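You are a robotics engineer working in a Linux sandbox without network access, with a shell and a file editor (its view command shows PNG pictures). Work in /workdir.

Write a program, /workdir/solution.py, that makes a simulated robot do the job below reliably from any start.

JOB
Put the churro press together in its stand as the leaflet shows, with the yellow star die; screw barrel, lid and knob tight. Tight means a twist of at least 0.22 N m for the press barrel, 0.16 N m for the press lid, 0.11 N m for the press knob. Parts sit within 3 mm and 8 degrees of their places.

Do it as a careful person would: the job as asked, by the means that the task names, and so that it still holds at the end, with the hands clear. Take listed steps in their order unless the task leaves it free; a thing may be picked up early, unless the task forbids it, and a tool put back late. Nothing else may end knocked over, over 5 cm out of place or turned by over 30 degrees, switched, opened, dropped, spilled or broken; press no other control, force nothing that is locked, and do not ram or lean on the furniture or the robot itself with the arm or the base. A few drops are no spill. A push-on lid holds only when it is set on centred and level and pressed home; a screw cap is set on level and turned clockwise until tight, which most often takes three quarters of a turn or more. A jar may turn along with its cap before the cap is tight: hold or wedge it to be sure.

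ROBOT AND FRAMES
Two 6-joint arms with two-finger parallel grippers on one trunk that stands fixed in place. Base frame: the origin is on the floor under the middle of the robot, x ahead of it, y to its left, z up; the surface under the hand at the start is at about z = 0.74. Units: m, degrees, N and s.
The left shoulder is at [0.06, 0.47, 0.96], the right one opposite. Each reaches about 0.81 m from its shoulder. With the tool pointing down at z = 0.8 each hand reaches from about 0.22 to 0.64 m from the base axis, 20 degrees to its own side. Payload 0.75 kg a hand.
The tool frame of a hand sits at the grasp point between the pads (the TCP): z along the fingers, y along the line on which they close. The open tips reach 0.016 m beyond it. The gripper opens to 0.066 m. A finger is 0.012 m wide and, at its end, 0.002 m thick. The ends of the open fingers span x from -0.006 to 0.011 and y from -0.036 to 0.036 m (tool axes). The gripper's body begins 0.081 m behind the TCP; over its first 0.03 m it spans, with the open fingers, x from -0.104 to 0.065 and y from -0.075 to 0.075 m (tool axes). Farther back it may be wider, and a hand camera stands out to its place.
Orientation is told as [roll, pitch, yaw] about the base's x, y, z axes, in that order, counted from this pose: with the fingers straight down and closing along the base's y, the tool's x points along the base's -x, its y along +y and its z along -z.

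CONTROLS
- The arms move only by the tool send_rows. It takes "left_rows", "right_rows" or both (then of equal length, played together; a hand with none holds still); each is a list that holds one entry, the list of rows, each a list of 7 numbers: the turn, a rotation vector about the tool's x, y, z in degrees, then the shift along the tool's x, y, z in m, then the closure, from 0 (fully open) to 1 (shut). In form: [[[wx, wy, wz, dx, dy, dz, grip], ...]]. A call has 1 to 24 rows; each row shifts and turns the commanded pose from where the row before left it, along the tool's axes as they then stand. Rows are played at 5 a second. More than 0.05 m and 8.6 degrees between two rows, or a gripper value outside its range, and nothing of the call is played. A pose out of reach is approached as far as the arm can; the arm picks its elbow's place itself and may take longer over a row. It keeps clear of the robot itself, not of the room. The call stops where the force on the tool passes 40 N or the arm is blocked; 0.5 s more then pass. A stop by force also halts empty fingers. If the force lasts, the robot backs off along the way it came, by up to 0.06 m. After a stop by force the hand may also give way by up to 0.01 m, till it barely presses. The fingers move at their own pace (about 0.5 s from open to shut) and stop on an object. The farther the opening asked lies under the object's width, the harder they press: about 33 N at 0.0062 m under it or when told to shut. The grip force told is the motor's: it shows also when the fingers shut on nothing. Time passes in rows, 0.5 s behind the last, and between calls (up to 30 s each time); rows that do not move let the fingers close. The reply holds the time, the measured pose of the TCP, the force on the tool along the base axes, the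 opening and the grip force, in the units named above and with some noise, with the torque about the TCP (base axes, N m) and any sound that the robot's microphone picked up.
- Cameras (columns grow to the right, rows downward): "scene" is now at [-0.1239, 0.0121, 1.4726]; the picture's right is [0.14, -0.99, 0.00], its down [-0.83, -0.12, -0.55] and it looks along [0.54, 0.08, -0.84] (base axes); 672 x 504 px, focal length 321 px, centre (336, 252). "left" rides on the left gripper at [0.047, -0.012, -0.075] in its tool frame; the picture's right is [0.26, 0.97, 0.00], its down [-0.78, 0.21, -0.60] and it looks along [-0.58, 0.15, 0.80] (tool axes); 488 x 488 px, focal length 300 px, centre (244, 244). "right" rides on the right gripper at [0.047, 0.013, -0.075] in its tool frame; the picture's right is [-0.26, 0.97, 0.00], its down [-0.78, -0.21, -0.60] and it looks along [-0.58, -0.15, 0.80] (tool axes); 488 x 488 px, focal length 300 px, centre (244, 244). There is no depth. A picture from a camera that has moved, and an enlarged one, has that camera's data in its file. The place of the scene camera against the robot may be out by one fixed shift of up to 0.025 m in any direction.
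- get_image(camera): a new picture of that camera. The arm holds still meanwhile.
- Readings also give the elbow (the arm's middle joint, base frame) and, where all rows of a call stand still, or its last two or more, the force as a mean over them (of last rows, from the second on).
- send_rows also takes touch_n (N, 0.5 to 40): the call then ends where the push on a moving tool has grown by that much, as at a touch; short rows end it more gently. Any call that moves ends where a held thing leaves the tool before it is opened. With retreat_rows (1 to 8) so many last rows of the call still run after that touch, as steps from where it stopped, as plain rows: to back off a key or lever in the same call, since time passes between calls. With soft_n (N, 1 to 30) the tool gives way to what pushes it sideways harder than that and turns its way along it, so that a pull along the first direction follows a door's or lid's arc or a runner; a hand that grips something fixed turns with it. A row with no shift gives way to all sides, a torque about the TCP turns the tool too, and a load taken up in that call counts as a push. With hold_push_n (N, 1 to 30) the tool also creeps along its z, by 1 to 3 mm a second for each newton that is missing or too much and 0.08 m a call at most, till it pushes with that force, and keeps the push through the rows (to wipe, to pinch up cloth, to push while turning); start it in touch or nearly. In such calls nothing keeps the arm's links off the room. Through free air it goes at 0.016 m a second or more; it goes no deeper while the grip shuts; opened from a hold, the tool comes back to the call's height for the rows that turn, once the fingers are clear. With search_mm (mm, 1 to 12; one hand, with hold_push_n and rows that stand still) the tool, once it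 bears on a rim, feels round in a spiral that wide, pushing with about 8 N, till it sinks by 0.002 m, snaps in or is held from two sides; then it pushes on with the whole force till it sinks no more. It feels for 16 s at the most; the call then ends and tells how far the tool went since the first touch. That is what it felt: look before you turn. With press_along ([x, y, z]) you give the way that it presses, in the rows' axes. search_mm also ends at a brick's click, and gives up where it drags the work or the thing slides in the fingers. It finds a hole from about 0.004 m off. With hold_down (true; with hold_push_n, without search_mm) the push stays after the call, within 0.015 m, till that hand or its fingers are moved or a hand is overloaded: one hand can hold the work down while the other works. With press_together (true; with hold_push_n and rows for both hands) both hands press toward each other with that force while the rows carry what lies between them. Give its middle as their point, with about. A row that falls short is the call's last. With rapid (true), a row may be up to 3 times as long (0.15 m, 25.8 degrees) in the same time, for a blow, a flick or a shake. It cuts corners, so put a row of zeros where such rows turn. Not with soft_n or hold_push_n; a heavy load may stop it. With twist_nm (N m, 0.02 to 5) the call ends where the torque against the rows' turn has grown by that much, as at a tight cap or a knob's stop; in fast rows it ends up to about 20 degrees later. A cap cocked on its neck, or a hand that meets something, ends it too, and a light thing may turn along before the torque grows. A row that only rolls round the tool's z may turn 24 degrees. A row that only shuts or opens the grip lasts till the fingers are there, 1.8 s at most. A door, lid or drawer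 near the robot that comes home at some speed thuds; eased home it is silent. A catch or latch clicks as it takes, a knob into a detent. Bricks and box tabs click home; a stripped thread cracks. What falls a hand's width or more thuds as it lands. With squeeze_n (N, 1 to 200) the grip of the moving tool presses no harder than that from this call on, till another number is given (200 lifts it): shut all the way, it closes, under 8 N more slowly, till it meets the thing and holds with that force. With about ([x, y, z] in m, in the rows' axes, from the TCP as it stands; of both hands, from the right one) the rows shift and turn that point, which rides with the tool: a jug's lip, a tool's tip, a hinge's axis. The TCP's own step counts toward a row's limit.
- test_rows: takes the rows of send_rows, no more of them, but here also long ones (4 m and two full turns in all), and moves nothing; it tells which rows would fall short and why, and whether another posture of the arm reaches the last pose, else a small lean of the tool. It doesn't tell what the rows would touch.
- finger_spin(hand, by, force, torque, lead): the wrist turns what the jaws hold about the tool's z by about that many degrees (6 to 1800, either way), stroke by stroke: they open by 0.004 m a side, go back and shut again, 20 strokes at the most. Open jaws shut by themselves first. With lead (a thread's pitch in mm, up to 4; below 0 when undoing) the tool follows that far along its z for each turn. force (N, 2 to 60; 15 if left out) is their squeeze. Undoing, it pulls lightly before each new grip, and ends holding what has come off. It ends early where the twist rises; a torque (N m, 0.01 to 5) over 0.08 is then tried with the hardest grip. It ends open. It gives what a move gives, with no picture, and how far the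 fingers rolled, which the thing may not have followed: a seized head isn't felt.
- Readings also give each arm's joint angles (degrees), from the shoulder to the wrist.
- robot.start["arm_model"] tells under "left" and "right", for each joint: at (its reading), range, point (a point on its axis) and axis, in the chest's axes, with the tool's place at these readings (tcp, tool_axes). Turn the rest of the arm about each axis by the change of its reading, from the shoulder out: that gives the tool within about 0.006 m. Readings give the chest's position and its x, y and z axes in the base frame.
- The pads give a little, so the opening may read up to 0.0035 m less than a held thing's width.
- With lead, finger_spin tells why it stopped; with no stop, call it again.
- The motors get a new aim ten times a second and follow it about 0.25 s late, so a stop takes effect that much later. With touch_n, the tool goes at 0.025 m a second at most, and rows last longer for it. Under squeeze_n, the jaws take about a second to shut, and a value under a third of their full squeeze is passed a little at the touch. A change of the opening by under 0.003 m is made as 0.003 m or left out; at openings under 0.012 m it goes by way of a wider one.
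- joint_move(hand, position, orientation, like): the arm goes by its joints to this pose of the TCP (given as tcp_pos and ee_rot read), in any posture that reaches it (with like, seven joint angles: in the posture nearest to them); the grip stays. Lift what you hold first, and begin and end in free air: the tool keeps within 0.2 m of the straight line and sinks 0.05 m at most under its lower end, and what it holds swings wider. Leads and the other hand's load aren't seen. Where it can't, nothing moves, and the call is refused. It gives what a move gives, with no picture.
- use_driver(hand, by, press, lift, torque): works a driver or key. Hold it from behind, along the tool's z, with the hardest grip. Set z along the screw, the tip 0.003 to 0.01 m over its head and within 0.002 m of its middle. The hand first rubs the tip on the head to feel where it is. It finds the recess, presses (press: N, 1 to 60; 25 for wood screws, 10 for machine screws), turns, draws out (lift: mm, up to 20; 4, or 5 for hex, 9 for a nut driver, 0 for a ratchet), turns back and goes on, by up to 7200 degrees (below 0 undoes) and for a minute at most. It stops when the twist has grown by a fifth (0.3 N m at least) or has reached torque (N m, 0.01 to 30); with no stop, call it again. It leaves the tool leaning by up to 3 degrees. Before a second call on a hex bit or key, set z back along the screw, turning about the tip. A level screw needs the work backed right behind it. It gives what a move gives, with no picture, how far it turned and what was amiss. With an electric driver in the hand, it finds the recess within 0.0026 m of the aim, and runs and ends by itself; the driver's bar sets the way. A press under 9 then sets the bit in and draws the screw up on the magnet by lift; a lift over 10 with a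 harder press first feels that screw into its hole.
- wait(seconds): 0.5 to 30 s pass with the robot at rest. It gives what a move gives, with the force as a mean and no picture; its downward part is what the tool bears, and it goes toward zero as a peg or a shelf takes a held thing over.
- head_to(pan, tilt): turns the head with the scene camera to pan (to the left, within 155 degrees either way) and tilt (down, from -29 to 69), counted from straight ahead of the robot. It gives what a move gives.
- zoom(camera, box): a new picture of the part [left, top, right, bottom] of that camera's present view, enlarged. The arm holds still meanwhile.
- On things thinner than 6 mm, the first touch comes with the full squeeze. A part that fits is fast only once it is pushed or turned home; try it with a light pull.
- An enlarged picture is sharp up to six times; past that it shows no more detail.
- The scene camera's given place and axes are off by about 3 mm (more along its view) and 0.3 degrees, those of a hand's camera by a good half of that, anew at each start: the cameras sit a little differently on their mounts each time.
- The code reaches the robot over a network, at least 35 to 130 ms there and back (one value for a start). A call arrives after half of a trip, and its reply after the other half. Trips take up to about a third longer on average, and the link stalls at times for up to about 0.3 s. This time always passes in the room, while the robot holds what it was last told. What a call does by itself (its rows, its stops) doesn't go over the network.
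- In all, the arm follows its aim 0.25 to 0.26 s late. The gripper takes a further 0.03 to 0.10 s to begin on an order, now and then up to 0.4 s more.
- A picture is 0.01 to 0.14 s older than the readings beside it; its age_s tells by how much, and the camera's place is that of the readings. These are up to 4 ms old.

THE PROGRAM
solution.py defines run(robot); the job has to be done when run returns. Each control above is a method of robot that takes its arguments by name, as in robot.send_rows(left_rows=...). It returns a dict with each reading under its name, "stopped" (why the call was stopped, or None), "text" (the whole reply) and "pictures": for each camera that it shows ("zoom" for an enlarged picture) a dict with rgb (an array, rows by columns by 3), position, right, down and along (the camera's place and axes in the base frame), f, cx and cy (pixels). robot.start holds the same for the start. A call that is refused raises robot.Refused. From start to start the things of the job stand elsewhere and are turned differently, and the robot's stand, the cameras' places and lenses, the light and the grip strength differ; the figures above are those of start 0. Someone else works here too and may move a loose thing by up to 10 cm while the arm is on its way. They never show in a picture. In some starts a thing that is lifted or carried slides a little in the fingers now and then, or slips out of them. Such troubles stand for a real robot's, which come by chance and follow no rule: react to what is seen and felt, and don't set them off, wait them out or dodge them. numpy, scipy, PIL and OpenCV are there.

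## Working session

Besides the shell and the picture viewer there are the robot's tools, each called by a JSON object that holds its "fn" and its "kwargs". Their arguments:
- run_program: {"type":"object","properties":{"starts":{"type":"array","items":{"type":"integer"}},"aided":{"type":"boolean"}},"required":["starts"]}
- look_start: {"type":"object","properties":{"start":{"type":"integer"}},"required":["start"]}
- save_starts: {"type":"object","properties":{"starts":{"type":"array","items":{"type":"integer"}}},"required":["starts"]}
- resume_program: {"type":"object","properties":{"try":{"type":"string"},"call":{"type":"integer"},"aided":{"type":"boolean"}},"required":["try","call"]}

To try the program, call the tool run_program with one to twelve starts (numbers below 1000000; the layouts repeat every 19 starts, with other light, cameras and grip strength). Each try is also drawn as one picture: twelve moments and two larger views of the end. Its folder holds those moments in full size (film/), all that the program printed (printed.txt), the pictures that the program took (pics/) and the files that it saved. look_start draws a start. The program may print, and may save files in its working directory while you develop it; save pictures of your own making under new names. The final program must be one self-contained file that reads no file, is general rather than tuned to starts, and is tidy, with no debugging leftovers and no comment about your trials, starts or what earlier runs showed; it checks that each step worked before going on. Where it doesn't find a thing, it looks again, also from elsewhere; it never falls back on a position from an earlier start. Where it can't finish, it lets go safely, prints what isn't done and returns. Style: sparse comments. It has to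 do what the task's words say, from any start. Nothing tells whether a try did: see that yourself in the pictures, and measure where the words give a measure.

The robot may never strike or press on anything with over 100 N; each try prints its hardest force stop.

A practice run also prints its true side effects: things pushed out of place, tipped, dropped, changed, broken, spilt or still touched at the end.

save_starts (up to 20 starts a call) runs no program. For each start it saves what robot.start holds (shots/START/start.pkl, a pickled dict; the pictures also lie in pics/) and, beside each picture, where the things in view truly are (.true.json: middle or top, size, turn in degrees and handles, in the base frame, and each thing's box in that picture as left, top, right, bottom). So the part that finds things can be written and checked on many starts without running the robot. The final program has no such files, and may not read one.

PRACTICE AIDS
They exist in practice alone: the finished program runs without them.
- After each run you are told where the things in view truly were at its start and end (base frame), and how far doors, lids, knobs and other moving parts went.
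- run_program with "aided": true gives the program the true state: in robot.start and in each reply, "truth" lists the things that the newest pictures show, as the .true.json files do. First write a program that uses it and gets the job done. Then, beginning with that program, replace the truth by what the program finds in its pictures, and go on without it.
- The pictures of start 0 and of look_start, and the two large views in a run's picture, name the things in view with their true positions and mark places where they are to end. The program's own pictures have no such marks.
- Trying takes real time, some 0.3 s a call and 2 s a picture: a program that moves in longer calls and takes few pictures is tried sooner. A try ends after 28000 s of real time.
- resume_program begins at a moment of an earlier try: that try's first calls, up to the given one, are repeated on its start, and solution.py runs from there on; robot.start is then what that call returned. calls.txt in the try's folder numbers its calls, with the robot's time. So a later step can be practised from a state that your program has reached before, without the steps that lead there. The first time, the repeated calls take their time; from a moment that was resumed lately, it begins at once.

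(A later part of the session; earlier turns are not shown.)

```bash
cd /workdir && cat src/e_world.py src/f_arm.py
```

```text
# ------------------------------------------------------------- world model

def covariance(mm, degrees, R=np.eye(3)):
    """Of a pose with axes R, from its doubt along and about its parent's axes."""
    sd = np.r_[np.ones(3) * mm * MM, np.ones(3) * degrees * DEG]
    A = np.kron(np.eye(2), R)
    return A.T @ np.diag(sd ** 2) @ A


TRUNK = Shape().solid(rectangle(600, 1400), 0, 105), pose(p=[-0.13, 0, TABLE])


class Sight:
    """A part's pose as one camera saw it, linearised about the present estimate."""

    def __init__(self, eye, thing, fit):
        self.eye, self.thing, self.T, self.at = eye, thing, fit.T, None
        ray = np.r_[0.002 * inv(fit.T)[:3, 3], 0, 0, 0]
        floor = (covariance(0.15, 0.15) + np.outer(ray, ray)) / max(fit.share, 0.2)
        self.info = np.linalg.inv(np.linalg.inv(fit.info + 1e-2 * np.eye(6)) + floor)

    def error(self, world):
        if self.at is None or abs(world.x[self.index] - self.at).max() > 0.002:
            T, self.J, self.index = world.predict(self.eye, self.thing)
            self.miss, self.at = offset(self.T, T), world.x[self.index]
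        return self.miss + self.J @ (world.x[self.index] - self.at)


class World:
    """Where the parts are, and how arms and cameras differ from their readings, fitted to all sightings."""

    def __init__(self):
        self.x, self.cov, self.prior = np.zeros(0), np.zeros((0, 0)), np.zeros((0, 0))
        self.slot, self.guess, self.sights = {}, [], []
        self.holder, self.keep_out = {}, []
        self.q, self.opening = {}, {}
        for hand in SIDE:
            self.unknown((hand, 'joints'), None, np.diag(np.radians([1.2, 0.8, 0.8, 3, 2, 3]) ** 2))
            self.unknown((hand, 'base'), SHOULDER[hand], covariance([3, 3, 2], [0.35, 0.35, 0.01]))
            self.unknown(hand, MOUNT[hand], covariance(1.8, 0.2))

    def read(self, reply):
        for hand in SIDE:
            R = Rotation.from_euler('xyz', reply[hand + '_ee_rot'], degrees=True).as_matrix() @ DOWN
            self.q[hand] = joints(inv(SHOULDER[hand]) @ pose(R, reply[hand + '_tcp_pos']))
            self.opening[hand] = reply[hand + '_gripper_width']

    def unknown(self, key, T, cov):
        self.slot[key] = len(self.guess)
        self.guess.append(T)
        self.x = np.r_[self.x, np.zeros(6)]
        self.cov, self.prior = block_diag(self.cov, cov), block_diag(self.prior, np.linalg.inv(cov))

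    def put(self, name, T, mm, degrees, holder=None):
        """From now on the part is about at T and goes along with its holder, a hand or the stand."""
        self.holder[name] = holder
        T = inv(self.frame(holder)) @ T
        self.unknown(name, T, covariance(mm, degrees, T[:3, :3]))

    def lay(self, name, T):
        """The thing rests by itself, about at T."""
        if name in HEAVY:
            self.put(name, pose(levelled(T)[:3, :3], [*T[:2, 3], TABLE]), [30, 30, 0.1], [0.05, 0.05, 10])
        elif lean(T) < 4 * DEG:
            self.put(name, levelled(T), [30, 30, 6], [1, 1, 10])
        else:
            self.put(name, T, [30, 30, 6], 8)

    def value(self, slot):
        return nudged(self.guess[slot], self.x[6 * slot:6 * slot + 6])

    def local(self, key):
        return self.value(self.slot[key])

    def zeros(self, hand):
        return self.x.reshape(-1, 6)[self.slot[hand, 'joints']]

    def links(self, hand, q=None):
        return self.local((hand, 'base')) @ frames((self.q[hand] if q is None else q) + self.zeros(hand))

    def tool(self, hand, q=None):
        return self.links(hand, q)[..., -1, :, :]

    def joints(self, hand, T):
        return joints(inv(self.local((hand, 'base'))) @ T) - self.zeros(hand)

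    def frame(self, holder):
        return self.tool(holder) if holder in SIDE else self.local(holder) if holder else pose()

    def carrier(self, key):
        holder = key if key in SIDE else self.holder.get(key)
        return self.slot[key], holder, self.q[holder] if holder in SIDE else self.slot.get(holder)

    def pose(self, key):
        """Of a part or a camera, in the room."""
        return self.frame(self.carrier(key)[1]) @ self.local(key)

    def held(self, hand):
        return next((name for name, holder in self.holder.items() if holder == hand), None)

    def chain(self, slot, holder, state):
        T, motions = self.value(slot), {}
        if holder in SIDE:
            F = self.links(holder, state)
            T = F[-1] @ T
            motions = {self.slot[holder, 'base']: adjoint(self.local((holder, 'base'))),
                       self.slot[holder, 'joints']: jacobian(F, np.zeros(3))}
        elif holder:
            T, motions = self.value(state) @ T, {state: adjoint(self.value(state))}
        return T, {**motions, slot: adjoint(T)}

    def predict(self, eye, thing):
        """A thing's pose in a camera's frame, and its derivative by the unknowns at index."""
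        (C, ours), (T, its) = self.chain(*eye), self.chain(*thing)
        slots = sorted({*ours, *its})
        J = adjoint(inv(T)) @ np.hstack([its.get(k, 0) - ours.get(k, 0) for k in slots])
        return inv(C) @ T, J, (6 * np.array(slots)[:, None] + np.arange(6)).ravel()

    def expect(self, camera, name, q=None):
        eye = self.carrier(camera) if q is None else (self.slot[camera], camera, q)
        T, J, index = self.predict(eye, self.carrier(name))
        return T, J @ self.cov[np.ix_(index, index)] @ J.T

    def surprise(self, camera, name, fit):
        sight = Sight(self.carrier(camera), self.carrier(name), fit)
        miss = sight.error(self)
        return miss @ np.linalg.solve(self.expect(camera, name)[1] + np.linalg.inv(sight.info), miss)

    def learn(self, camera, name, fit):
        self.sights.append(Sight(self.carrier(camera), self.carrier(name), fit))
        for round_ in range(3):
            H, g = self.prior.copy(), self.prior @ self.x
            for sight in self.sights:
                miss = sight.error(self)
                new = round_ == 0 and sight is self.sights[-1]
                A = sight.J.T @ sight.info / (1 if new else 1 + miss @ sight.info @ miss / 15)
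                H[np.ix_(sight.index, sight.index)] += A @ sight.J
                g[sight.index] += A @ miss
            self.x = self.x - np.linalg.solve(H, g)
        self.cov = np.linalg.inv(H)

    def bodies(self, skip=()):
        return [TRUNK] + [(SHAPES[name], self.pose(name)) for name in self.holder if name not in skip]

    def room(self, centres, radii, skip=()):
        """The least distance, up to 5 cm, from each set of balls to the things in the room."""
        P = centres.reshape(-1, 3)
        r = np.broadcast_to(radii, centres.shape[:-1]).ravel()
        least = np.minimum(P[:, 2] - r - TABLE, 0.05)
        for shape, T in self.bodies(skip) + self.keep_out:
            middle, size = apply(T, shape.middle), shape.size + 0.05
            near = np.flatnonzero(abs(P[:, 1] - middle[1]) < size + r)
            near = near[norm(P[near] - middle) < size + r[near]]
            least[near] = np.minimum(least[near], shape.distance(apply(inv(T), P[near])) - r[near])
        return least.reshape(centres.shape[:-1]).min(-1)

    def screen(self, camera, skip):
        """A function that tells which points, in the camera's frame, something else hides."""
        C = self.pose(camera)
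        bodies = [(shape, inv(T) @ C) for shape, T in self.bodies(skip)]
        middles = np.array([apply(inv(M), shape.middle) for shape, M in bodies])
        sizes = np.array([shape.size for shape, _ in bodies])
        hands = [(inv(self.tool(hand)) @ C, self.opening[hand]) for hand in SIDE]
        arms = [arm_balls(self.links(hand), hand_balls(0)) for hand in SIDE if hand != camera]

        def hidden(Q):
            near = balls_hide(Q, np.zeros(3), middles, sizes).any(0)
            masks = [shape.hides(apply(M, Q), M[:3, 3], 0.2 * MM) for (shape, M), ok in zip(bodies, near) if ok]
            masks += [fingers_hide(apply(M, Q), M[:3, 3], opening) for M, opening in hands]
            masks += [balls_hide(apply(C, Q), C[:3, 3], centres[r > 0], r[r > 0]).any(1) for centres, r in arms]
            return np.any(masks, 0)
        return hidden


# -------------------------------------------------------------------- arms

RUN_UP = 0.02
STIFFNESS = np.array([100, 265, 227, 78, 37, 10])


def friction(q):
    """How far each joint's aim may move either way before the joint follows."""
    return DEG * np.array([0.15, 0.45 + 1.1 * norm(frames(q)[4, :2, 3]), 0.35, 0.12, 0.15, 0.15])


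def lead(q, slack):
    """How far the aims lie ahead of the joints, by sag and by where each stands in its friction band."""
    return slack * friction(q) - DEG * np.array([0, 2.6 * norm(frames(q)[4, :2, 3]) - 0.2, 0.35, 0, 0, 0])


def polyline(corners):
    steps = [np.linspace(a, b, 2 + int(abs(b - a)[:5].max() / (1.5 * DEG) + abs(b - a)[5] / (8 * DEG)))[1:]
             for a, b in zip(corners, corners[1:])]
    return np.vstack([corners[0], *steps])


class Arm:
    def __init__(self, robot, world, hand):
        self.robot, self.world, self.hand = robot, world, hand
        self.reply, self.aim, self.grip = robot.start, self.q, 0.0
        self.bias, self.lost = np.zeros(6), True
        self.home = joints(pose(DOWN, [0.24, 0.02 * SIDE[hand], 0.12]))
        self.random = np.random.default_rng(0)

    @property
    def q(self):
        return self.world.q[self.hand]

    @property
    def tool(self):
        return self.world.tool(self.hand)

    @property
    def opening(self):
        return self.world.opening[self.hand]

    @property
    def twist(self):
        return float(np.dot(self.reply[self.hand + '_moment'], self.tool[:3, 2]))

    def call(self, control, **arguments):
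        self.reply = getattr(self.robot, control)(**arguments)
        self.world.read(self.reply)
        return self.reply

    def play(self, aims, **options):
        """Sends aims for the joints as rows."""
        T, rows = frames(np.vstack([self.aim, aims]))[:, -1], []
        for A, B in zip(T, T[1:]):
            d = offset(A, B).round(9)
            pieces = math.ceil(max(norm(d[:3]) / 0.045, norm(d[3:]) / (8.4 * DEG if d[:5].any() else 22 * DEG), 1))
            for k in range(pieces):
                d = offset(blend(A, B, k / pieces), blend(A, B, (k + 1) / pieces)).round(9)
                rows.append(np.r_[np.degrees(d[3:]), d[:3], self.grip].tolist())
        self.aim = aims[-1]
        for first in range(0, len(rows), 24):
            reply = self.call('send_rows', **{self.hand + '_rows': [rows[first:first + 24]]}, **options)
            if reply['stopped'] or 'out of reach' in reply['text']:
                note('STOP', self.hand, reply['stopped'], extra_text(reply))
                self.aim, self.lost = self.q, True
                self.regain_aim()
                raise Trouble(f'the {self.hand} arm was stopped')

    def regain_aim(self):
        """After a stop the robot's own aim is unknown; a move to a given pose sets it again."""
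        aim = self.q + lead(self.q, 0)
        T = SHOULDER[self.hand] @ frames(aim)[-1]
        angles = Rotation.from_matrix(T[:3, :3] @ DOWN).as_euler('xyz', degrees=True)
        try:
            self.call('joint_move', hand=self.hand, position=T[:3, 3].tolist(), orientation=angles.tolist(),
                      like=self.reply[self.hand + '_joint angles'])
        except self.robot.Refused as refusal:
            note('regain refused', refusal)
            return
        note('regained', np.degrees(self.q - aim))
        self.aim, self.bias, self.lost = aim, np.zeros(6), False

    def rest(self, rows=1, **options):
        self.play([self.aim] * rows, **options)

    def slack(self):
        """Where each joint's aim stands in its friction band, from -1 to 1."""
        return np.clip((self.aim - self.q - self.bias - lead(self.q, 0)) / friction(self.q), -1, 1)

    def relax(self):
        """Takes back whatever push the arm has built up."""
        self.play(np.linspace(self.aim, self.q + self.bias + lead(self.q, self.slack() / 4), 4)[1:])

    def open(self, opening=OPENING):
        self.grip = float(np.clip(1 - opening / OPENING, 0, 1))
        self.rest(2)

    def close(self, force):
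        self.grip = 1.0
        self.rest(4, squeeze_n=force)

    def follow(self, path, pace=1.0, **options):
        T = frames(path)[:, -1]
        turn = np.arccos(np.clip(((T[1:, :3, :3] * T[:-1, :3, :3]).sum((1, 2)) - 1) / 2, -1, 1))
        cost = np.max([norm(np.diff(T[:, :3, 3], axis=0)) / 0.034, turn / (7 * DEG),
                       abs(np.diff(path, axis=0)).max(1) / (8 * DEG)], 0)
        clock = np.r_[0, np.cumsum(cost + 1e-9)] / pace
        ticks = np.arange(1, math.ceil(clock[-1]) + 3)
        speed = np.minimum(np.minimum(ticks, ticks[::-1]), 3)
        path = np.stack([np.interp(np.cumsum(speed) / speed.sum() * clock[-1], clock, j) for j in path.T], 1)
        aims, slack = [], self.slack()
        for before, q in zip(np.vstack([self.q, path]), path):
            slack = np.clip(slack + np.clip(8 * (q - before) / friction(q), -0.9, 0.9), -1, 1)
            self.bias = self.bias * np.exp(-abs(q - before)[:5].max() / 0.5)
            aims.append(q + lead(q, slack) + self.bias)
        self.play(aims + aims[-1:], **options)
        note_lag(self, 'follow', slack)

    def clearance(self, q, skip=(), opening=None, load=None):
        """How near the arm, with what it holds or with load = (part, pose in hand), comes to anything."""
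        world, other = self.world, OTHER[self.hand]
        balls, held = hand_balls(self.opening if opening is None else opening), world.held(self.hand)
        if load or held:
            held, inside = load or (held, world.local(held))
            skin = apply(inside, SHAPES[held].skin())
            balls = np.vstack([balls, np.c_[skin, np.zeros(len(skin))]]) if held not in skip else balls
        centres, radii = arm_balls(world.links(self.hand, q), balls)
        theirs, sizes = arm_balls(world.links(other), hand_balls(world.opening[other]))
        few = (sizes > 0) | (np.arange(len(sizes)) % 7 == 0)
        apart = (cdist(centres.reshape(-1, 3), theirs[few]) - sizes[few]).min(1).reshape(centres.shape[:-1]) - radii
        return np.minimum(world.room(centres, radii, (*skip, held)), apart.min(-1))

    def route(self, goal, margin):
        """A path for the joints that keeps clear of everything."""
        def raised(q):
            T = self.world.tool(self.hand, q)
            lifted = [self.world.joints(self.hand, shifted(T, UP * z)) for z in (0.04, 0.09, 0.15, 0.22)]
            return [q, *np.clip(lifted, LOWEST, HIGHEST), np.r_[q[0], self.home[1:5], q[5]]]

        def length(corners):
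            return norm(np.diff(corners, axis=0) * [1, 1, 0.8, 0.4, 0.4, 0.2]).sum()

        ends = np.array([self.q, goal])
        room, spots = self.clearance(ends), self.world.tool(self.hand, ends)[:, None, :3, 3]
        ways = [[self.q, a, b, goal] for a in raised(self.q) for b in raised(goal)]
        for way in ways * 6:
            middle = (way[1] + way[2]) / 2 + self.random.normal(0, [0.3, 0.3, 0.3, 0.4, 0.4, 0.8])
            ways.append([*way[:2], np.clip(middle, LOWEST, HIGHEST), *way[2:]])
        for way in sorted(ways, key=lambda way: length(way) + 0.3 * len(way)):
            path = polyline(way)
            gone = norm(self.world.tool(self.hand, path)[:, :3, 3] - spots)
            if (self.clearance(path) > np.minimum((room[:, None] + 0.15 * gone).min(0) - 0.003, margin)).all():
                return path
        raise Trouble(f'the {self.hand} arm finds no clear way')

    def travel(self, goal, margin=0.02):
        if self.lost:
            self.regain_aim()
        self.follow(self.route(goal, margin), 0.8 if self.world.held(self.hand) else 1.0)
        note('  travel', self.hand, np.degrees(self.q).round(), 'miss', np.degrees(self.q - goal))

    def park(self):
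        if abs(self.q - self.home).max() > 0.1:
            self.travel(self.home, 0.03)

    def line(self, goal):
        return self.world.joints(self.hand, np.array([blend(self.tool, goal, t) for t in np.linspace(0, 1, 20)]))

    def glide(self, goal, speed=0.05, **options):
        self.follow(self.line(goal), speed / 0.17, **options)

    def miss(self, goal, point):
        T = self.tool
        return np.r_[apply(goal, point) - apply(T, point), rotvec(goal[:3, :3] @ T[:3, :3].T)]

    def shift(self, shifts, **options):
        """Shifts the aim without turning it, which the arm follows most steadily."""
        T = frames(self.aim)[-1]
        self.play(joints(np.array([shifted(T, d) for d in shifts])), **options)

    def line_up(self, goal, point, way=-UP, within=0.35 * MM):
        """Brings a point of the tool to its goal. Runs at it anew each time, so that friction acts alike."""
        F = self.world.links(self.hand)
        rates = np.linalg.inv(jacobian(F, F[-1, :3, 3]))[:3, :3]
        slack = np.r_[np.where(rates @ way < 0, -1, 1), self.slack()[3:]]
        aim = self.aim + (slack - self.slack()) * friction(self.q)
        lacking = np.maximum(2 * friction(self.q)[:3] + 0.4 * DEG - abs(rates @ way) * RUN_UP, 0)
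        back, aside = -RUN_UP * way, -np.linalg.solve(rates, slack[:3] * lacking)
        run = [0.6 * back, back + aside / 2, back + aside, back + aside, *np.outer([1, 0.7, 0.45, 0.25, 0.1, 0], back)]
        for attempt in range(10):
            miss = self.miss(goal, point)
            note('    line up', show(miss))
            ahead, askew = miss[:3] @ way, 0 < attempt < 4 and norm(miss[3:]) > 0.7 * DEG
            if attempt and not askew and max(norm(np.cross(miss[:3], way)), abs(ahead) / 4) < within * (1 + attempt / 10):
                break
            mend = miss[:3] - ahead * way if not attempt else miss[:3] * (1 if attempt < 4 else 0.6)
            turn, A = rot(miss[3:] * askew), frames(self.aim if attempt else aim)[-1]
            A = pose(turn @ A[:3, :3], apply(A, point) + mend) @ pose(p=-point)
            self.play(joints(np.array([shifted(A, d) for d in run])))
        self.bias = self.aim - self.q - lead(self.q, slack)
        note_lag(self, 'line', slack)

    def approach(self, goal, point, way=-UP, within=0.35 * MM):
        self.glide(shifted(goal, -way * 0.008), 0.04)
        self.line_up(goal, point, way, within)

    def lower(self, goal, point, way=-UP, step=1.5 * MM, push=4 * MM):
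        """Goes on to goal in small steps, unless it comes to bear on something. Gives the way that is left."""
        pushed, left = 0.0, self.miss(goal, point)[:3] @ way
        while left > 0.4 * MM and pushed < push:
            before, meant = left, min(step, left)
            self.shift([way * meant])
            left = self.miss(goal, point)[:3] @ way
            pushed = max(0.0, pushed + meant - 1.2 * max(before - left, 0))
            note('    lower', show(self.miss(goal, point)), 'pushed %.1f' % (pushed / MM), self.reply[self.hand + '_wrist_force'])
        return left

    def press(self, force):
        """Leans down harder by so many newtons."""
        F = frames(self.q)
        give = jacobian(F, F[-1, :3, 3])[2] * -force / STIFFNESS
        self.play(self.aim + np.outer([0.25, 0.5, 0.75, 1], give))

    def roll(self, angle, step=12 * DEG, sink=0.0, **options):
        """Turns the wrist clockwise, seen from behind, while the aim sinks."""
        T, rows = frames(self.aim)[-1], math.ceil(abs(angle) / step)
        share = np.arange(1, rows + 1) / rows
        self.play([joints(shifted(T @ pose(rz(angle * t)), -UP * sink * t)) for t in share], **options)
```

```bash
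cd /workdir && cat src/g_eyes.py src/i_plan.py src/j_job.py
```

```text
# ----------------------------------------------------------------- looking

GOOD_FIT = {'stand': 0.6, 'ring': 0.6, 'die': 0.6, 'seal': 0.55, 'barrel': 0.55, 'piston': 0.5, 'lid': 0.55,
            'bar': 0.6, 'knob': 0.55}
HEAVY = ('stand', 'left tray', 'right tray')
PLAY = {'hand': ([3, 0.6, 3], [1, 6, 1]), 'stand': ([1, 1, 2], [1.5, 1.5, 8]), 'flat': ([5, 5, 0.1], [0.05, 0.05, 6]),
        'loose': (4, 6)}


class Eyes:
    def __init__(self, robot, world):
        self.robot, self.world = robot, world
        self.focal = {camera: data['f'] for camera, data in robot.start['pictures'].items()}

    def face_table(self):
        self.robot.head_to(pan=5, tilt=52)
        self.robot.wait(seconds=0.5)
        data = self.robot.get_image(camera='scene')['pictures']['scene']
        R = Rotation.from_matrix(np.stack([data['right'], data['down'], data['along']], 1)).as_matrix()
        self.world.unknown('scene', pose(R, data['position']), covariance(12, 0.35))

    def picture(self, camera, points, margin):
        """A picture enlarged round points of the room; None where they are out of view."""
        P, frame, f = apply(inv(self.world.pose(camera)), points), FRAME[camera], self.focal[camera]
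        P = P[P[:, 2] > 0.02]
        low = ((P[:, :2] - margin) / P[:, 2:] * f + frame / 2).min(0, initial=9e9).clip(0, frame)
        high = ((P[:, :2] + margin) / P[:, 2:] * f + frame / 2).max(0, initial=0).clip(0, frame)
        if (high - low).min() < 5:
            return None
        half = frame / 2 * np.clip(((high - low) / frame).max(), 1 / 6, 1)
        if half[0] > 0.45 * frame[0]:
            return Picture(self.robot.get_image(camera=camera)['pictures'][camera])
        middle = np.clip((low + high) / 2, half, frame - half)
        box = np.r_[middle - half, middle + half].round(2).tolist()
        return Picture(self.robot.zoom(camera=camera, box=box)['pictures']['zoom'])

    def check(self, name, camera, reach=0.006):
        """Looks for a part within reach of where it should be, and learns from what it sees."""
        world, shape, holder = self.world, SHAPES[name], self.world.holder[name]
        (T, cov), hidden = world.expect(camera, name), world.screen(camera, [name])
        edges = shape.outline(inv(T)[:3, 3])[0]
        edges = edges[~hidden(apply(T, edges))]
        reach += 2 * np.sqrt(np.trace(cov[:3, :3]))
        picture = self.picture(camera, apply(world.pose(name), edges), reach) if len(edges) > 20 else None
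        if picture is None:
            note('  hidden', name, camera)
            return False
        mm, degrees = PLAY['hand' if holder in SIDE else holder or ('flat' if name in HEAVY else 'loose')]
        fit = picture.fit(shape, T, hidden, 2 * cov + covariance(0.6, 0.3))
        if fit.score < 0.88 or world.surprise(camera, name, fit) > 20:
            slid = picture.slide(shape, T, hidden, int(min(reach * picture.f / norm(apply(T, edges)).mean(), 200)))
            for share in (0.1, 1):
                other = picture.fit(shape, slid, hidden, 2 * cov + covariance(0.6, 0.3)
                                    + share * covariance(mm, degrees, world.local(name)[:3, :3]))
                fit = other if other.score > fit.score + 0.03 else fit
        note_fit(world, picture, camera, name, T, fit, hidden)
        if fit.score < GOOD_FIT[name]:
            return False
        if world.surprise(camera, name, fit) > 50:
            world.put(name, world.pose(camera) @ fit.T, mm, degrees, holder)
        world.learn(camera, name, fit)
        return True

    def viewpoints(self, arm, point, count, tilt=40 * DEG, room=0.03):
        """Random postures from which the arm's camera looks at a point."""
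        random, mount = arm.random, MOUNT[arm.hand]
        poses = []
        for _ in range(count):
            R = rot(np.r_[random.uniform(-tilt, tilt, 2), 0]) @ rz(random.uniform(-np.pi, np.pi)) @ DOWN
            ahead = unit(np.r_[random.uniform(-0.15, 0.15, 2), 1]) * random.uniform(0.17, 0.27)
            ray = rot([0, 0.3, 0]) @ mount[:3, :3] @ ahead
            poses.append(pose(R, point - R @ (mount[:3, 3] + ray)))
        q = self.world.joints(arm.hand, np.array(poses))
        q = q[leeway(q) > 0.05]
        return q[arm.clearance(q) > room] if len(q) else q

    def calibrate(self, arm, marks):
        """Looks at parts from the postures that tell most about how the arm differs from its readings."""
        world, floor = self.world, covariance(0.25, 0.25)
        views = [(name, q) for name in marks for q in self.viewpoints(arm, world.pose(name)[:3, 3], 150, room=0.045)[:40]]

        def worth(view):
            cov = world.expect(arm.hand, *view)[1][:5, :5]
            return np.linalg.slogdet(np.eye(5) + np.linalg.solve(floor[:5, :5], cov))[1] - 0.4 * abs(view[1] - arm.q).max()

        seen = 0
        while views and seen < 10:
            name, q = views.pop(int(np.argmax([worth(view) for view in views])))
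            arm.travel(q, 0.04)
            seen += self.check(name, arm.hand)


# ---------------------------------------------------------------- planning

PAD = UP * 0.012
HEXAGONS = ('stand', 'ring')
Grip = namedtuple('Grip', 'T tilt width force back')
Seat = namedtuple('Seat', 'onto over entry release rest tilt')
Thread = namedtuple('Thread', 'pitch twist push')


def grips(name, height, width, tilts, force=60, aside=0, back=45):
    """Tool poses in a part's frame, with the fingertips down to height, leaning about the closing axis."""
    found = []
    for tilt in np.radians(sorted({*tilts, *(-t for t in tilts)})):
        pad = UP * MM * (height + 6.5 * abs(np.sin(tilt)) + 4 * np.cos(tilt))
        T = pose(rz(30 * DEG * (name in HEXAGONS)), pad) @ pose(ry(tilt) @ DOWN, [0, aside * MM, 0]) @ pose(p=-PAD)
        body = hand_balls(0)[hand_balls(0)[:, 3] > 0]
        if name == 'stand' or (SHAPES[name].distance(apply(T, body[:, :3])) > body[:, 3] + 0.004).all():
            found.append(Grip(T, abs(tilt), width * MM, force, back * MM))
    return found


GRIPS = {
    'stand': [grip for aside in (33, -33) for grip in grips('stand', 41.5, 11, (0, 15, 30, 40, 50), aside=aside)],
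    'ring': grips('ring', 13.3, 51, (0, 15, 30), 25),
    'die': grips('die', 13.5, 40.8, (0, 15, 30), 20),
    'seal': grips('seal', 1.2, 2.9, (0, 15, 30), 8, 18.9),
    'barrel': grips('barrel', 117.5, 47.1, (0,)) + grips('barrel', 92, 42.9, (20, 30), back=65)
    + grips('barrel', 60, 42.9, (45, 60, 75, 90, 105, 120, 135), back=75),
    'piston': grips('piston', 136, 10.6, (0, 15, 30, 45, 60), back=80) + grips('piston', 95, 10.6, (45, 60, 75, 90)),
    'lid': grips('lid', 1.8, 55.8, (0, 15, 30, 40)),
    'bar': grips('bar', 2.5, 21.8, (0, 15, 30, 40), 30),
    'knob': grips('knob', 12.5, 29.7, (0, 15, 30, 40)),
}

# Heights of each part's foot above the table, and how far the hand that brings it may lean.
SEATS = {name: Seat(onto, *np.multiply(heights, MM), tilt * DEG) for name, onto, *heights, tilt in [
    ('ring', 'stand', 50.6, 50.6, 39.8, 39.8, 20),
    ('die', 'ring', 63.6, 53.9, 50.4, 33.6, 20),
    ('seal', 'ring', 63.6, 63.6, 62.4, 51.9, 20),
    ('barrel', 'ring', 63.6, 63.6, 63.5, 56, 1),
    ('piston', 'barrel', 186, 186, 52, 52, 80),
    ('lid', 'piston', 248, 211, 185.5, 178, 1),
    ('bar', 'piston', 248, 248, 222.3, 222.3, 50),
    ('knob', 'piston', 248, 248, 244, 238, 1)]}

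# The twist to be read at the wrist: what makes it tight, with a margin and the wrist's own friction.
# The push on the knob keeps the piston from turning along.
THREADS = {'barrel': Thread(2.5 * MM, 0.5, 0), 'lid': Thread(2.5 * MM, 0.4, 0), 'knob': Thread(MM, 0.3, 20)}


def turns(name):
    step = 60 if name in HEXAGONS else SYMMETRY.get(name, 15)
    return np.array([pose(rz(a)) for a in np.radians(np.arange(0, 360, step))])


def backed(T, distance):
    return T @ pose(p=[0, 0, -distance])


def strain(q):
    """How awkward postures are."""
    stretch, fold = np.maximum(75 * DEG - q[..., 2], 0) / (25 * DEG), np.maximum(35 * DEG - q[..., 4], 0) / (20 * DEG)
    return np.where(leeway(q) > 0.02, stretch ** 2 + fold ** 2 + 0.2 * q[..., 3] ** 2 + 0.03 * q[..., 5] ** 2, np.inf)


def easiest(arm, options, skip, width, extra=0.0):
    """The cost and the index of the best of several sequences of tool poses."""
    q = arm.world.joints(arm.hand, options)
    cost = strain(q).max(1) + extra + np.where(np.ptp(q, axis=1).max(1) < 1.5, 0, np.inf)
    ok = np.isfinite(cost)
    if ok.any():
        room = arm.clearance(q[ok], skip, min(width + 0.014, OPENING)).min(1)
        cost[ok] += np.where(room > -MM, (np.maximum(0.008 - room, 0) / 0.004) ** 2 - 10 * room + 0.5, np.inf)
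    return cost.min(), cost.argmin()


def take(arm, name, grip, T):
    """The cost of gripping a part that is at T, and the tool's pose in the part's frame."""
    G = turns(name) @ grip.T
    cost, best = easiest(arm, np.stack([backed(T @ G, 0.007), backed(T @ G, grip.back)], 1), [name], grip.width)
    return cost + 0.5 * grip.tilt ** 2, G[best]


def lookout(hand, name, T):
    """Where the tool waits above a seat: far enough aside that a part over the pin does not hide it."""
    aside = T[..., :3, :3] @ [-0.015, 0.035 * SIDE[hand], 0] * [1, 1, 0] * (SEATS[name].onto == 'piston')
    T = T.copy()
    T[..., :3, 3] += aside + UP * (SEATS[name].over + 0.022)
    return T


def fit_in(arm, name, inside, width):
    """The cost of bringing a part that sits in the hand like this to its seat, and its turn in the stand."""
    seat, stand = SEATS[name], arm.world.pose('stand')
    options = turns('any' if name == 'bar' else name)
    T = stand @ options @ inv(inside)
    extra = 2.0 * (abs(options[:, 1, 0]) > 0.01) if name == 'bar' else 0.0
    if name in THREADS:
        extra = 0.5 * abs(arm.world.joints(arm.hand, pose(p=UP * seat.entry) @ T)[:, 5] + 2.5)
    poses = [lookout(arm.hand, name, T), *(pose(p=UP * z) @ T for z in (seat.over + 0.02, seat.release + 0.008))]
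    cost, best = easiest(arm, np.stack(poses, 1), [name, 'piston'], width, extra)
    return cost, options[best]


def plan(arms, name, T, find_spots):
    """Which arm takes a part, with which grip, and where it is set down on the way, if at all."""
    ways = [(arm, grip) for arm in arms for grip in GRIPS[name]]
    first = np.array([take(arm, name, grip, T)[0] for arm, grip in ways])
    last = np.array([fit_in(arm, name, inv(grip.T), grip.width)[0] + 3 * (grip.tilt / SEATS[name].tilt) ** 2
                     if grip.tilt < SEATS[name].tilt else np.inf for arm, grip in ways])
    plans = [((first + last).min(), (first + last).argmin(), None)]
    for spot in find_spots(name) if plans[0][0] > first.min() + last.min() + 5 else []:
        there = np.array([take(arm, name, grip, spot)[0] if min(a - first.min(), b - last.min()) < 4 else np.inf
                          for (arm, grip), a, b in zip(ways, first, last)])
        plans.append(((first + there).min() + (there + last).min() + 4, (first + there).argmin(), spot))
    cost, best, spot = min(plans, key=lambda plan: plan[0])
    if not np.isfinite(cost):
        raise Trouble(f'no arm can bring the {name}')
    note('PLAN', name, ways[best][0].hand, 'tilt %.0f cost %.1f (direct %.1f, last %.1f)' % (ways[best][1].tilt / DEG, cost, plans[0][0], last.min()), spot is not None and where(spot))
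    return *ways[best], spot


# ----------------------------------------------------------------- the job

class Job:
    def __init__(self, robot):
        self.robot, self.world = robot, World()
        self.world.read(robot.start)
        self.arms = {hand: Arm(robot, self.world, hand) for hand in SIDE}
        self.eyes = Eyes(robot, self.world)
        self.turned = dict.fromkeys(THREADS, 0.0)

    def park(self, but=None):
        for arm in self.arms.values():
            if arm is not but:
                arm.park()

    def hover(self, arm, name, grip, G):
        """Waits over a part and looks at it; tells whether it still is where it was."""
        world, before = self.world, self.world.pose(name)
        self.park(but=arm)
        arm.open()
        arm.travel(world.joints(arm.hand, backed(before @ G, grip.back)))
        if not self.eyes.check(name, arm.hand, 0.015):
            del world.holder[name]
            raise Trouble(f'the {name} is not where it was')
        moved = offset(before, world.pose(name))
        return norm(moved[:3]) < 0.008 and norm(moved[3:]) < 12 * DEG

    def seize(self, arm, name, grip, goal):
        way = goal[:3, 2]
        arm.open(grip.width + 0.014)
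        overlap = np.clip(SHAPES[name].height - apply(grip.T, UP * FINGERTIP)[2], 0, 0.006)
        arm.approach(backed(goal, overlap + 0.002), PAD, way, 0.6 * MM)
        left = arm.lower(goal, PAD, way, 2 * MM)
        if left > 0.003:
            raise Trouble(f'the fingers do not get round the {name}')
        arm.close(grip.force)
        note('CLOSED', name, '%.1f' % (arm.opening / MM), arm.reply[arm.hand + '_grip_force'], show(arm.miss(goal, PAD)))
        if not 0.7 * grip.width - MM < arm.opening < grip.width + 0.003:
            raise Trouble(f'the fingers missed the {name}')

    def take_hold(self, arm, name, grip, goal):
        T = self.world.pose(name)
        self.seize(arm, name, grip, goal)
        centring = arm.miss(goal, PAD)[:3] @ arm.tool[:3, 1] * arm.tool[:3, 1]
        give = ([2.5, 1.5, 0.7], [2, 2, 1]) if name == 'seal' else ([0.8, 0.6, 0.6], 0.8)
        self.world.put(name, shifted(T, -centring), *give, arm.hand)

    def still_held(self, arm, name, grip):
        if arm.opening < 0.7 * grip.width - MM or not self.eyes.check(name, arm.hand):
            raise Trouble(f'the {name} has slipped')
        note('  in hand', name, '%.1f' % (arm.opening / MM), where(pose(DOWN) @ self.world.local(name)), truth(name))

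    def pick(self, arm, name, grip):
        world = self.world
        for _ in range(3):
            cost, G = take(arm, name, grip, world.pose(name))
            if not np.isfinite(cost):
                raise Trouble(f'the {name} is out of reach')
            if self.hover(arm, name, grip, G):
                break
        self.take_hold(arm, name, grip, world.pose(name) @ G)
        arm.glide(shifted(arm.tool, UP * 0.04))
        self.still_held(arm, name, grip)

    def let_go(self, arm, back):
        arm.relax()
        arm.open(arm.opening + 0.016)
        arm.glide(backed(arm.tool, back))

    def set_down(self, arm, name, grip, spot):
        world = self.world
        G = take(arm, name, grip._replace(T=inv(world.local(name))), spot)[1]
        spot = spot @ G @ world.local(name)
        arm.travel(world.joints(arm.hand, shifted(spot, UP * 0.035) @ inv(world.local(name))))
        self.eyes.check(name, 'scene')
        self.still_held(arm, name, grip)
        goal, foot = spot @ inv(world.local(name)), world.local(name)[:3, 3]
        arm.approach(shifted(goal, UP * 0.005), foot, within=3 * MM)
        arm.lower(shifted(goal, -UP * 0.004), foot, push=2.5 * MM)
        world.put(name, pose(spot[:3, :3], [*world.pose(name)[:2, 3], spot[2, 3]]), [2, 2, 0.5], [0.5, 0.5, 3])
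        self.let_go(arm, grip.back)
        note('SET DOWN', name, where(world.pose(name)), truth(name))

    def fetch(self, name):
        """Gets a part into the hand that can fit it."""
        for _ in range(3):
            self.locate(name)
            arm, grip, spot = plan(self.arms.values(), name, self.world.pose(name), self.free_spots)
            self.pick(arm, name, grip)
            if spot is None:
                return arm, grip
            self.set_down(arm, name, grip, spot)
        raise Trouble(f'the {name} does not come within reach')

    def insert(self, arm, name, grip):
        """Lowers a held part onto its seat, or onto the start of its thread."""
        world, eyes, seat = self.world, self.eyes, SEATS[name]
        eyes.check(seat.onto, 'scene')
        for attempt in range(6):
            cost, turn = fit_in(arm, name, world.local(name), grip.width)
            if not np.isfinite(cost):
                raise Trouble(f'the {name} sits badly in the hand')
            arm.travel(world.joints(arm.hand, lookout(arm.hand, name, world.pose('stand') @ turn @ inv(world.local(name)))))
            if not any([eyes.check('stand', camera) for camera in ('scene', arm.hand)]):
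                raise Trouble('the stand is not where it was')
            for camera in ('scene', arm.hand) if seat.onto != 'stand' else ():
                eyes.check(seat.onto, camera)
            eyes.check(name, 'scene')
            self.still_held(arm, name, grip)

            inside, onto = world.local(name), world.pose(seat.onto)
            mouth = apply(onto, UP * (TABLE + seat.entry - onto[2, 3]))[:2]
            mouth += 0.25 * MM * attempt * (attempt > 1) * np.array([np.cos(2.4 * attempt), np.sin(2.4 * attempt)])
            base = pose((world.pose('stand') @ turn)[:3, :3], [*mouth, TABLE]) @ inv(inside)
            left = self.sink(arm, name, base, inside[:3, 3])
            note('SUNK', name, 'left %.1f' % (left / MM), where(inv(world.pose('stand')) @ world.pose(name)))
            if left < 2.5 * MM:
                return
            arm.glide(shifted(base, UP * (seat.over + 0.015)), 0.03)
        raise Trouble(f'the {name} does not go into its place')

    def sink(self, arm, name, base, foot):
        """Gives how far above its mark the part has come to rest."""
        seat = SEATS[name]
        arm.glide(shifted(base, UP * (seat.over + 0.016)))
        arm.approach(shifted(base, UP * (seat.entry + 0.003)), foot)
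        if seat.entry - seat.release > 0.02:
            if arm.lower(shifted(base, UP * (seat.entry - 0.008)), foot) > 0.002:
                return seat.entry - seat.release
            arm.glide(shifted(base, UP * (seat.release + 0.007)), 0.025)
        beyond = 0.0 if seat.release - seat.rest > 0.01 else 0.003
        return arm.lower(shifted(base, UP * (seat.release - beyond)), foot) - beyond

    def leave(self, arm, name, back, height):
        """Lets go of a part that should now stand at a height on the press's axis."""
        world = self.world
        T = levelled(inv(world.pose('stand')) @ world.pose(name))
        T[:3, 3] = [*T[:2, 3] * (0.6 if name in ('bar', 'knob') else 0), height]
        world.put(name, world.pose('stand') @ T, [0.5, 0.5, 1] if height < 0.2 else 1, [0.6, 0.6, 3], 'stand')
        self.let_go(arm, back)

    def thread_left(self, name):
        """The angle that a thread should still have to go."""
        return (SEATS[name].release - SEATS[name].rest) / THREADS[name].pitch * 2 * np.pi - self.turned[name]

    def stroke(self, arm, name):
        """Screws as far as the wrist goes and lets go; tells whether the thread is tight."""
        pitch, twist = THREADS[name]
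        firm = 0
        while firm < 2 and arm.q[5] < HIGHEST[5] - 6 * DEG:
            step = np.clip(self.thread_left(name) - 40 * DEG, 4 * DEG, 60 * DEG) if abs(arm.twist) < 0.2 else 1.5 * DEG
            step = min(0.7 * DEG if firm else step, HIGHEST[5] - 4 * DEG - arm.q[5])
            arm.roll(step, 8 * DEG, pitch * step / (2 * np.pi))
            self.turned[name] += step
            firm = firm + 1 if -arm.twist > twist else 0
            note('  screw', name, '%.0f twist %.2f lag %.2f' % (self.turned[name] / DEG, arm.twist, (arm.aim - arm.q)[5] / DEG), where(inv(self.world.pose('stand')) @ self.world.pose(name)), arm.reply[arm.hand + '_wrist_force'])
        self.leave(arm, name, 0.02, SEATS[name].rest + max(self.thread_left(name), 0) * pitch / (2 * np.pi) * (firm < 2))
        return firm == 2

    def regrip(self, arm, name, roll):
        """Grips a part of the press from straight above, with the wrist at about this roll."""
        world, grip = self.world, next(grip for grip in GRIPS[name] if not grip.tilt)
        G = turns(name) @ grip.T
        q = world.joints(arm.hand, backed(levelled(world.pose(name)) @ G, 0.02))
        best = abs(q[:, 5] - roll).argmin()
        if abs(q[best] - arm.q)[:5].max() < 0.15 and name != 'bar':
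            arm.roll(q[best, 5] - arm.q[5], 20 * DEG)
            self.eyes.check(name, arm.hand)
        else:
            self.hover(arm, name, grip._replace(back=SEATS[name].over - SEATS[name].rest + 0.03), G[best])
        note('REGRIP', name, where(world.local(name)), truth(name))
        self.take_hold(arm, name, grip, world.pose(name) @ G[best])
```

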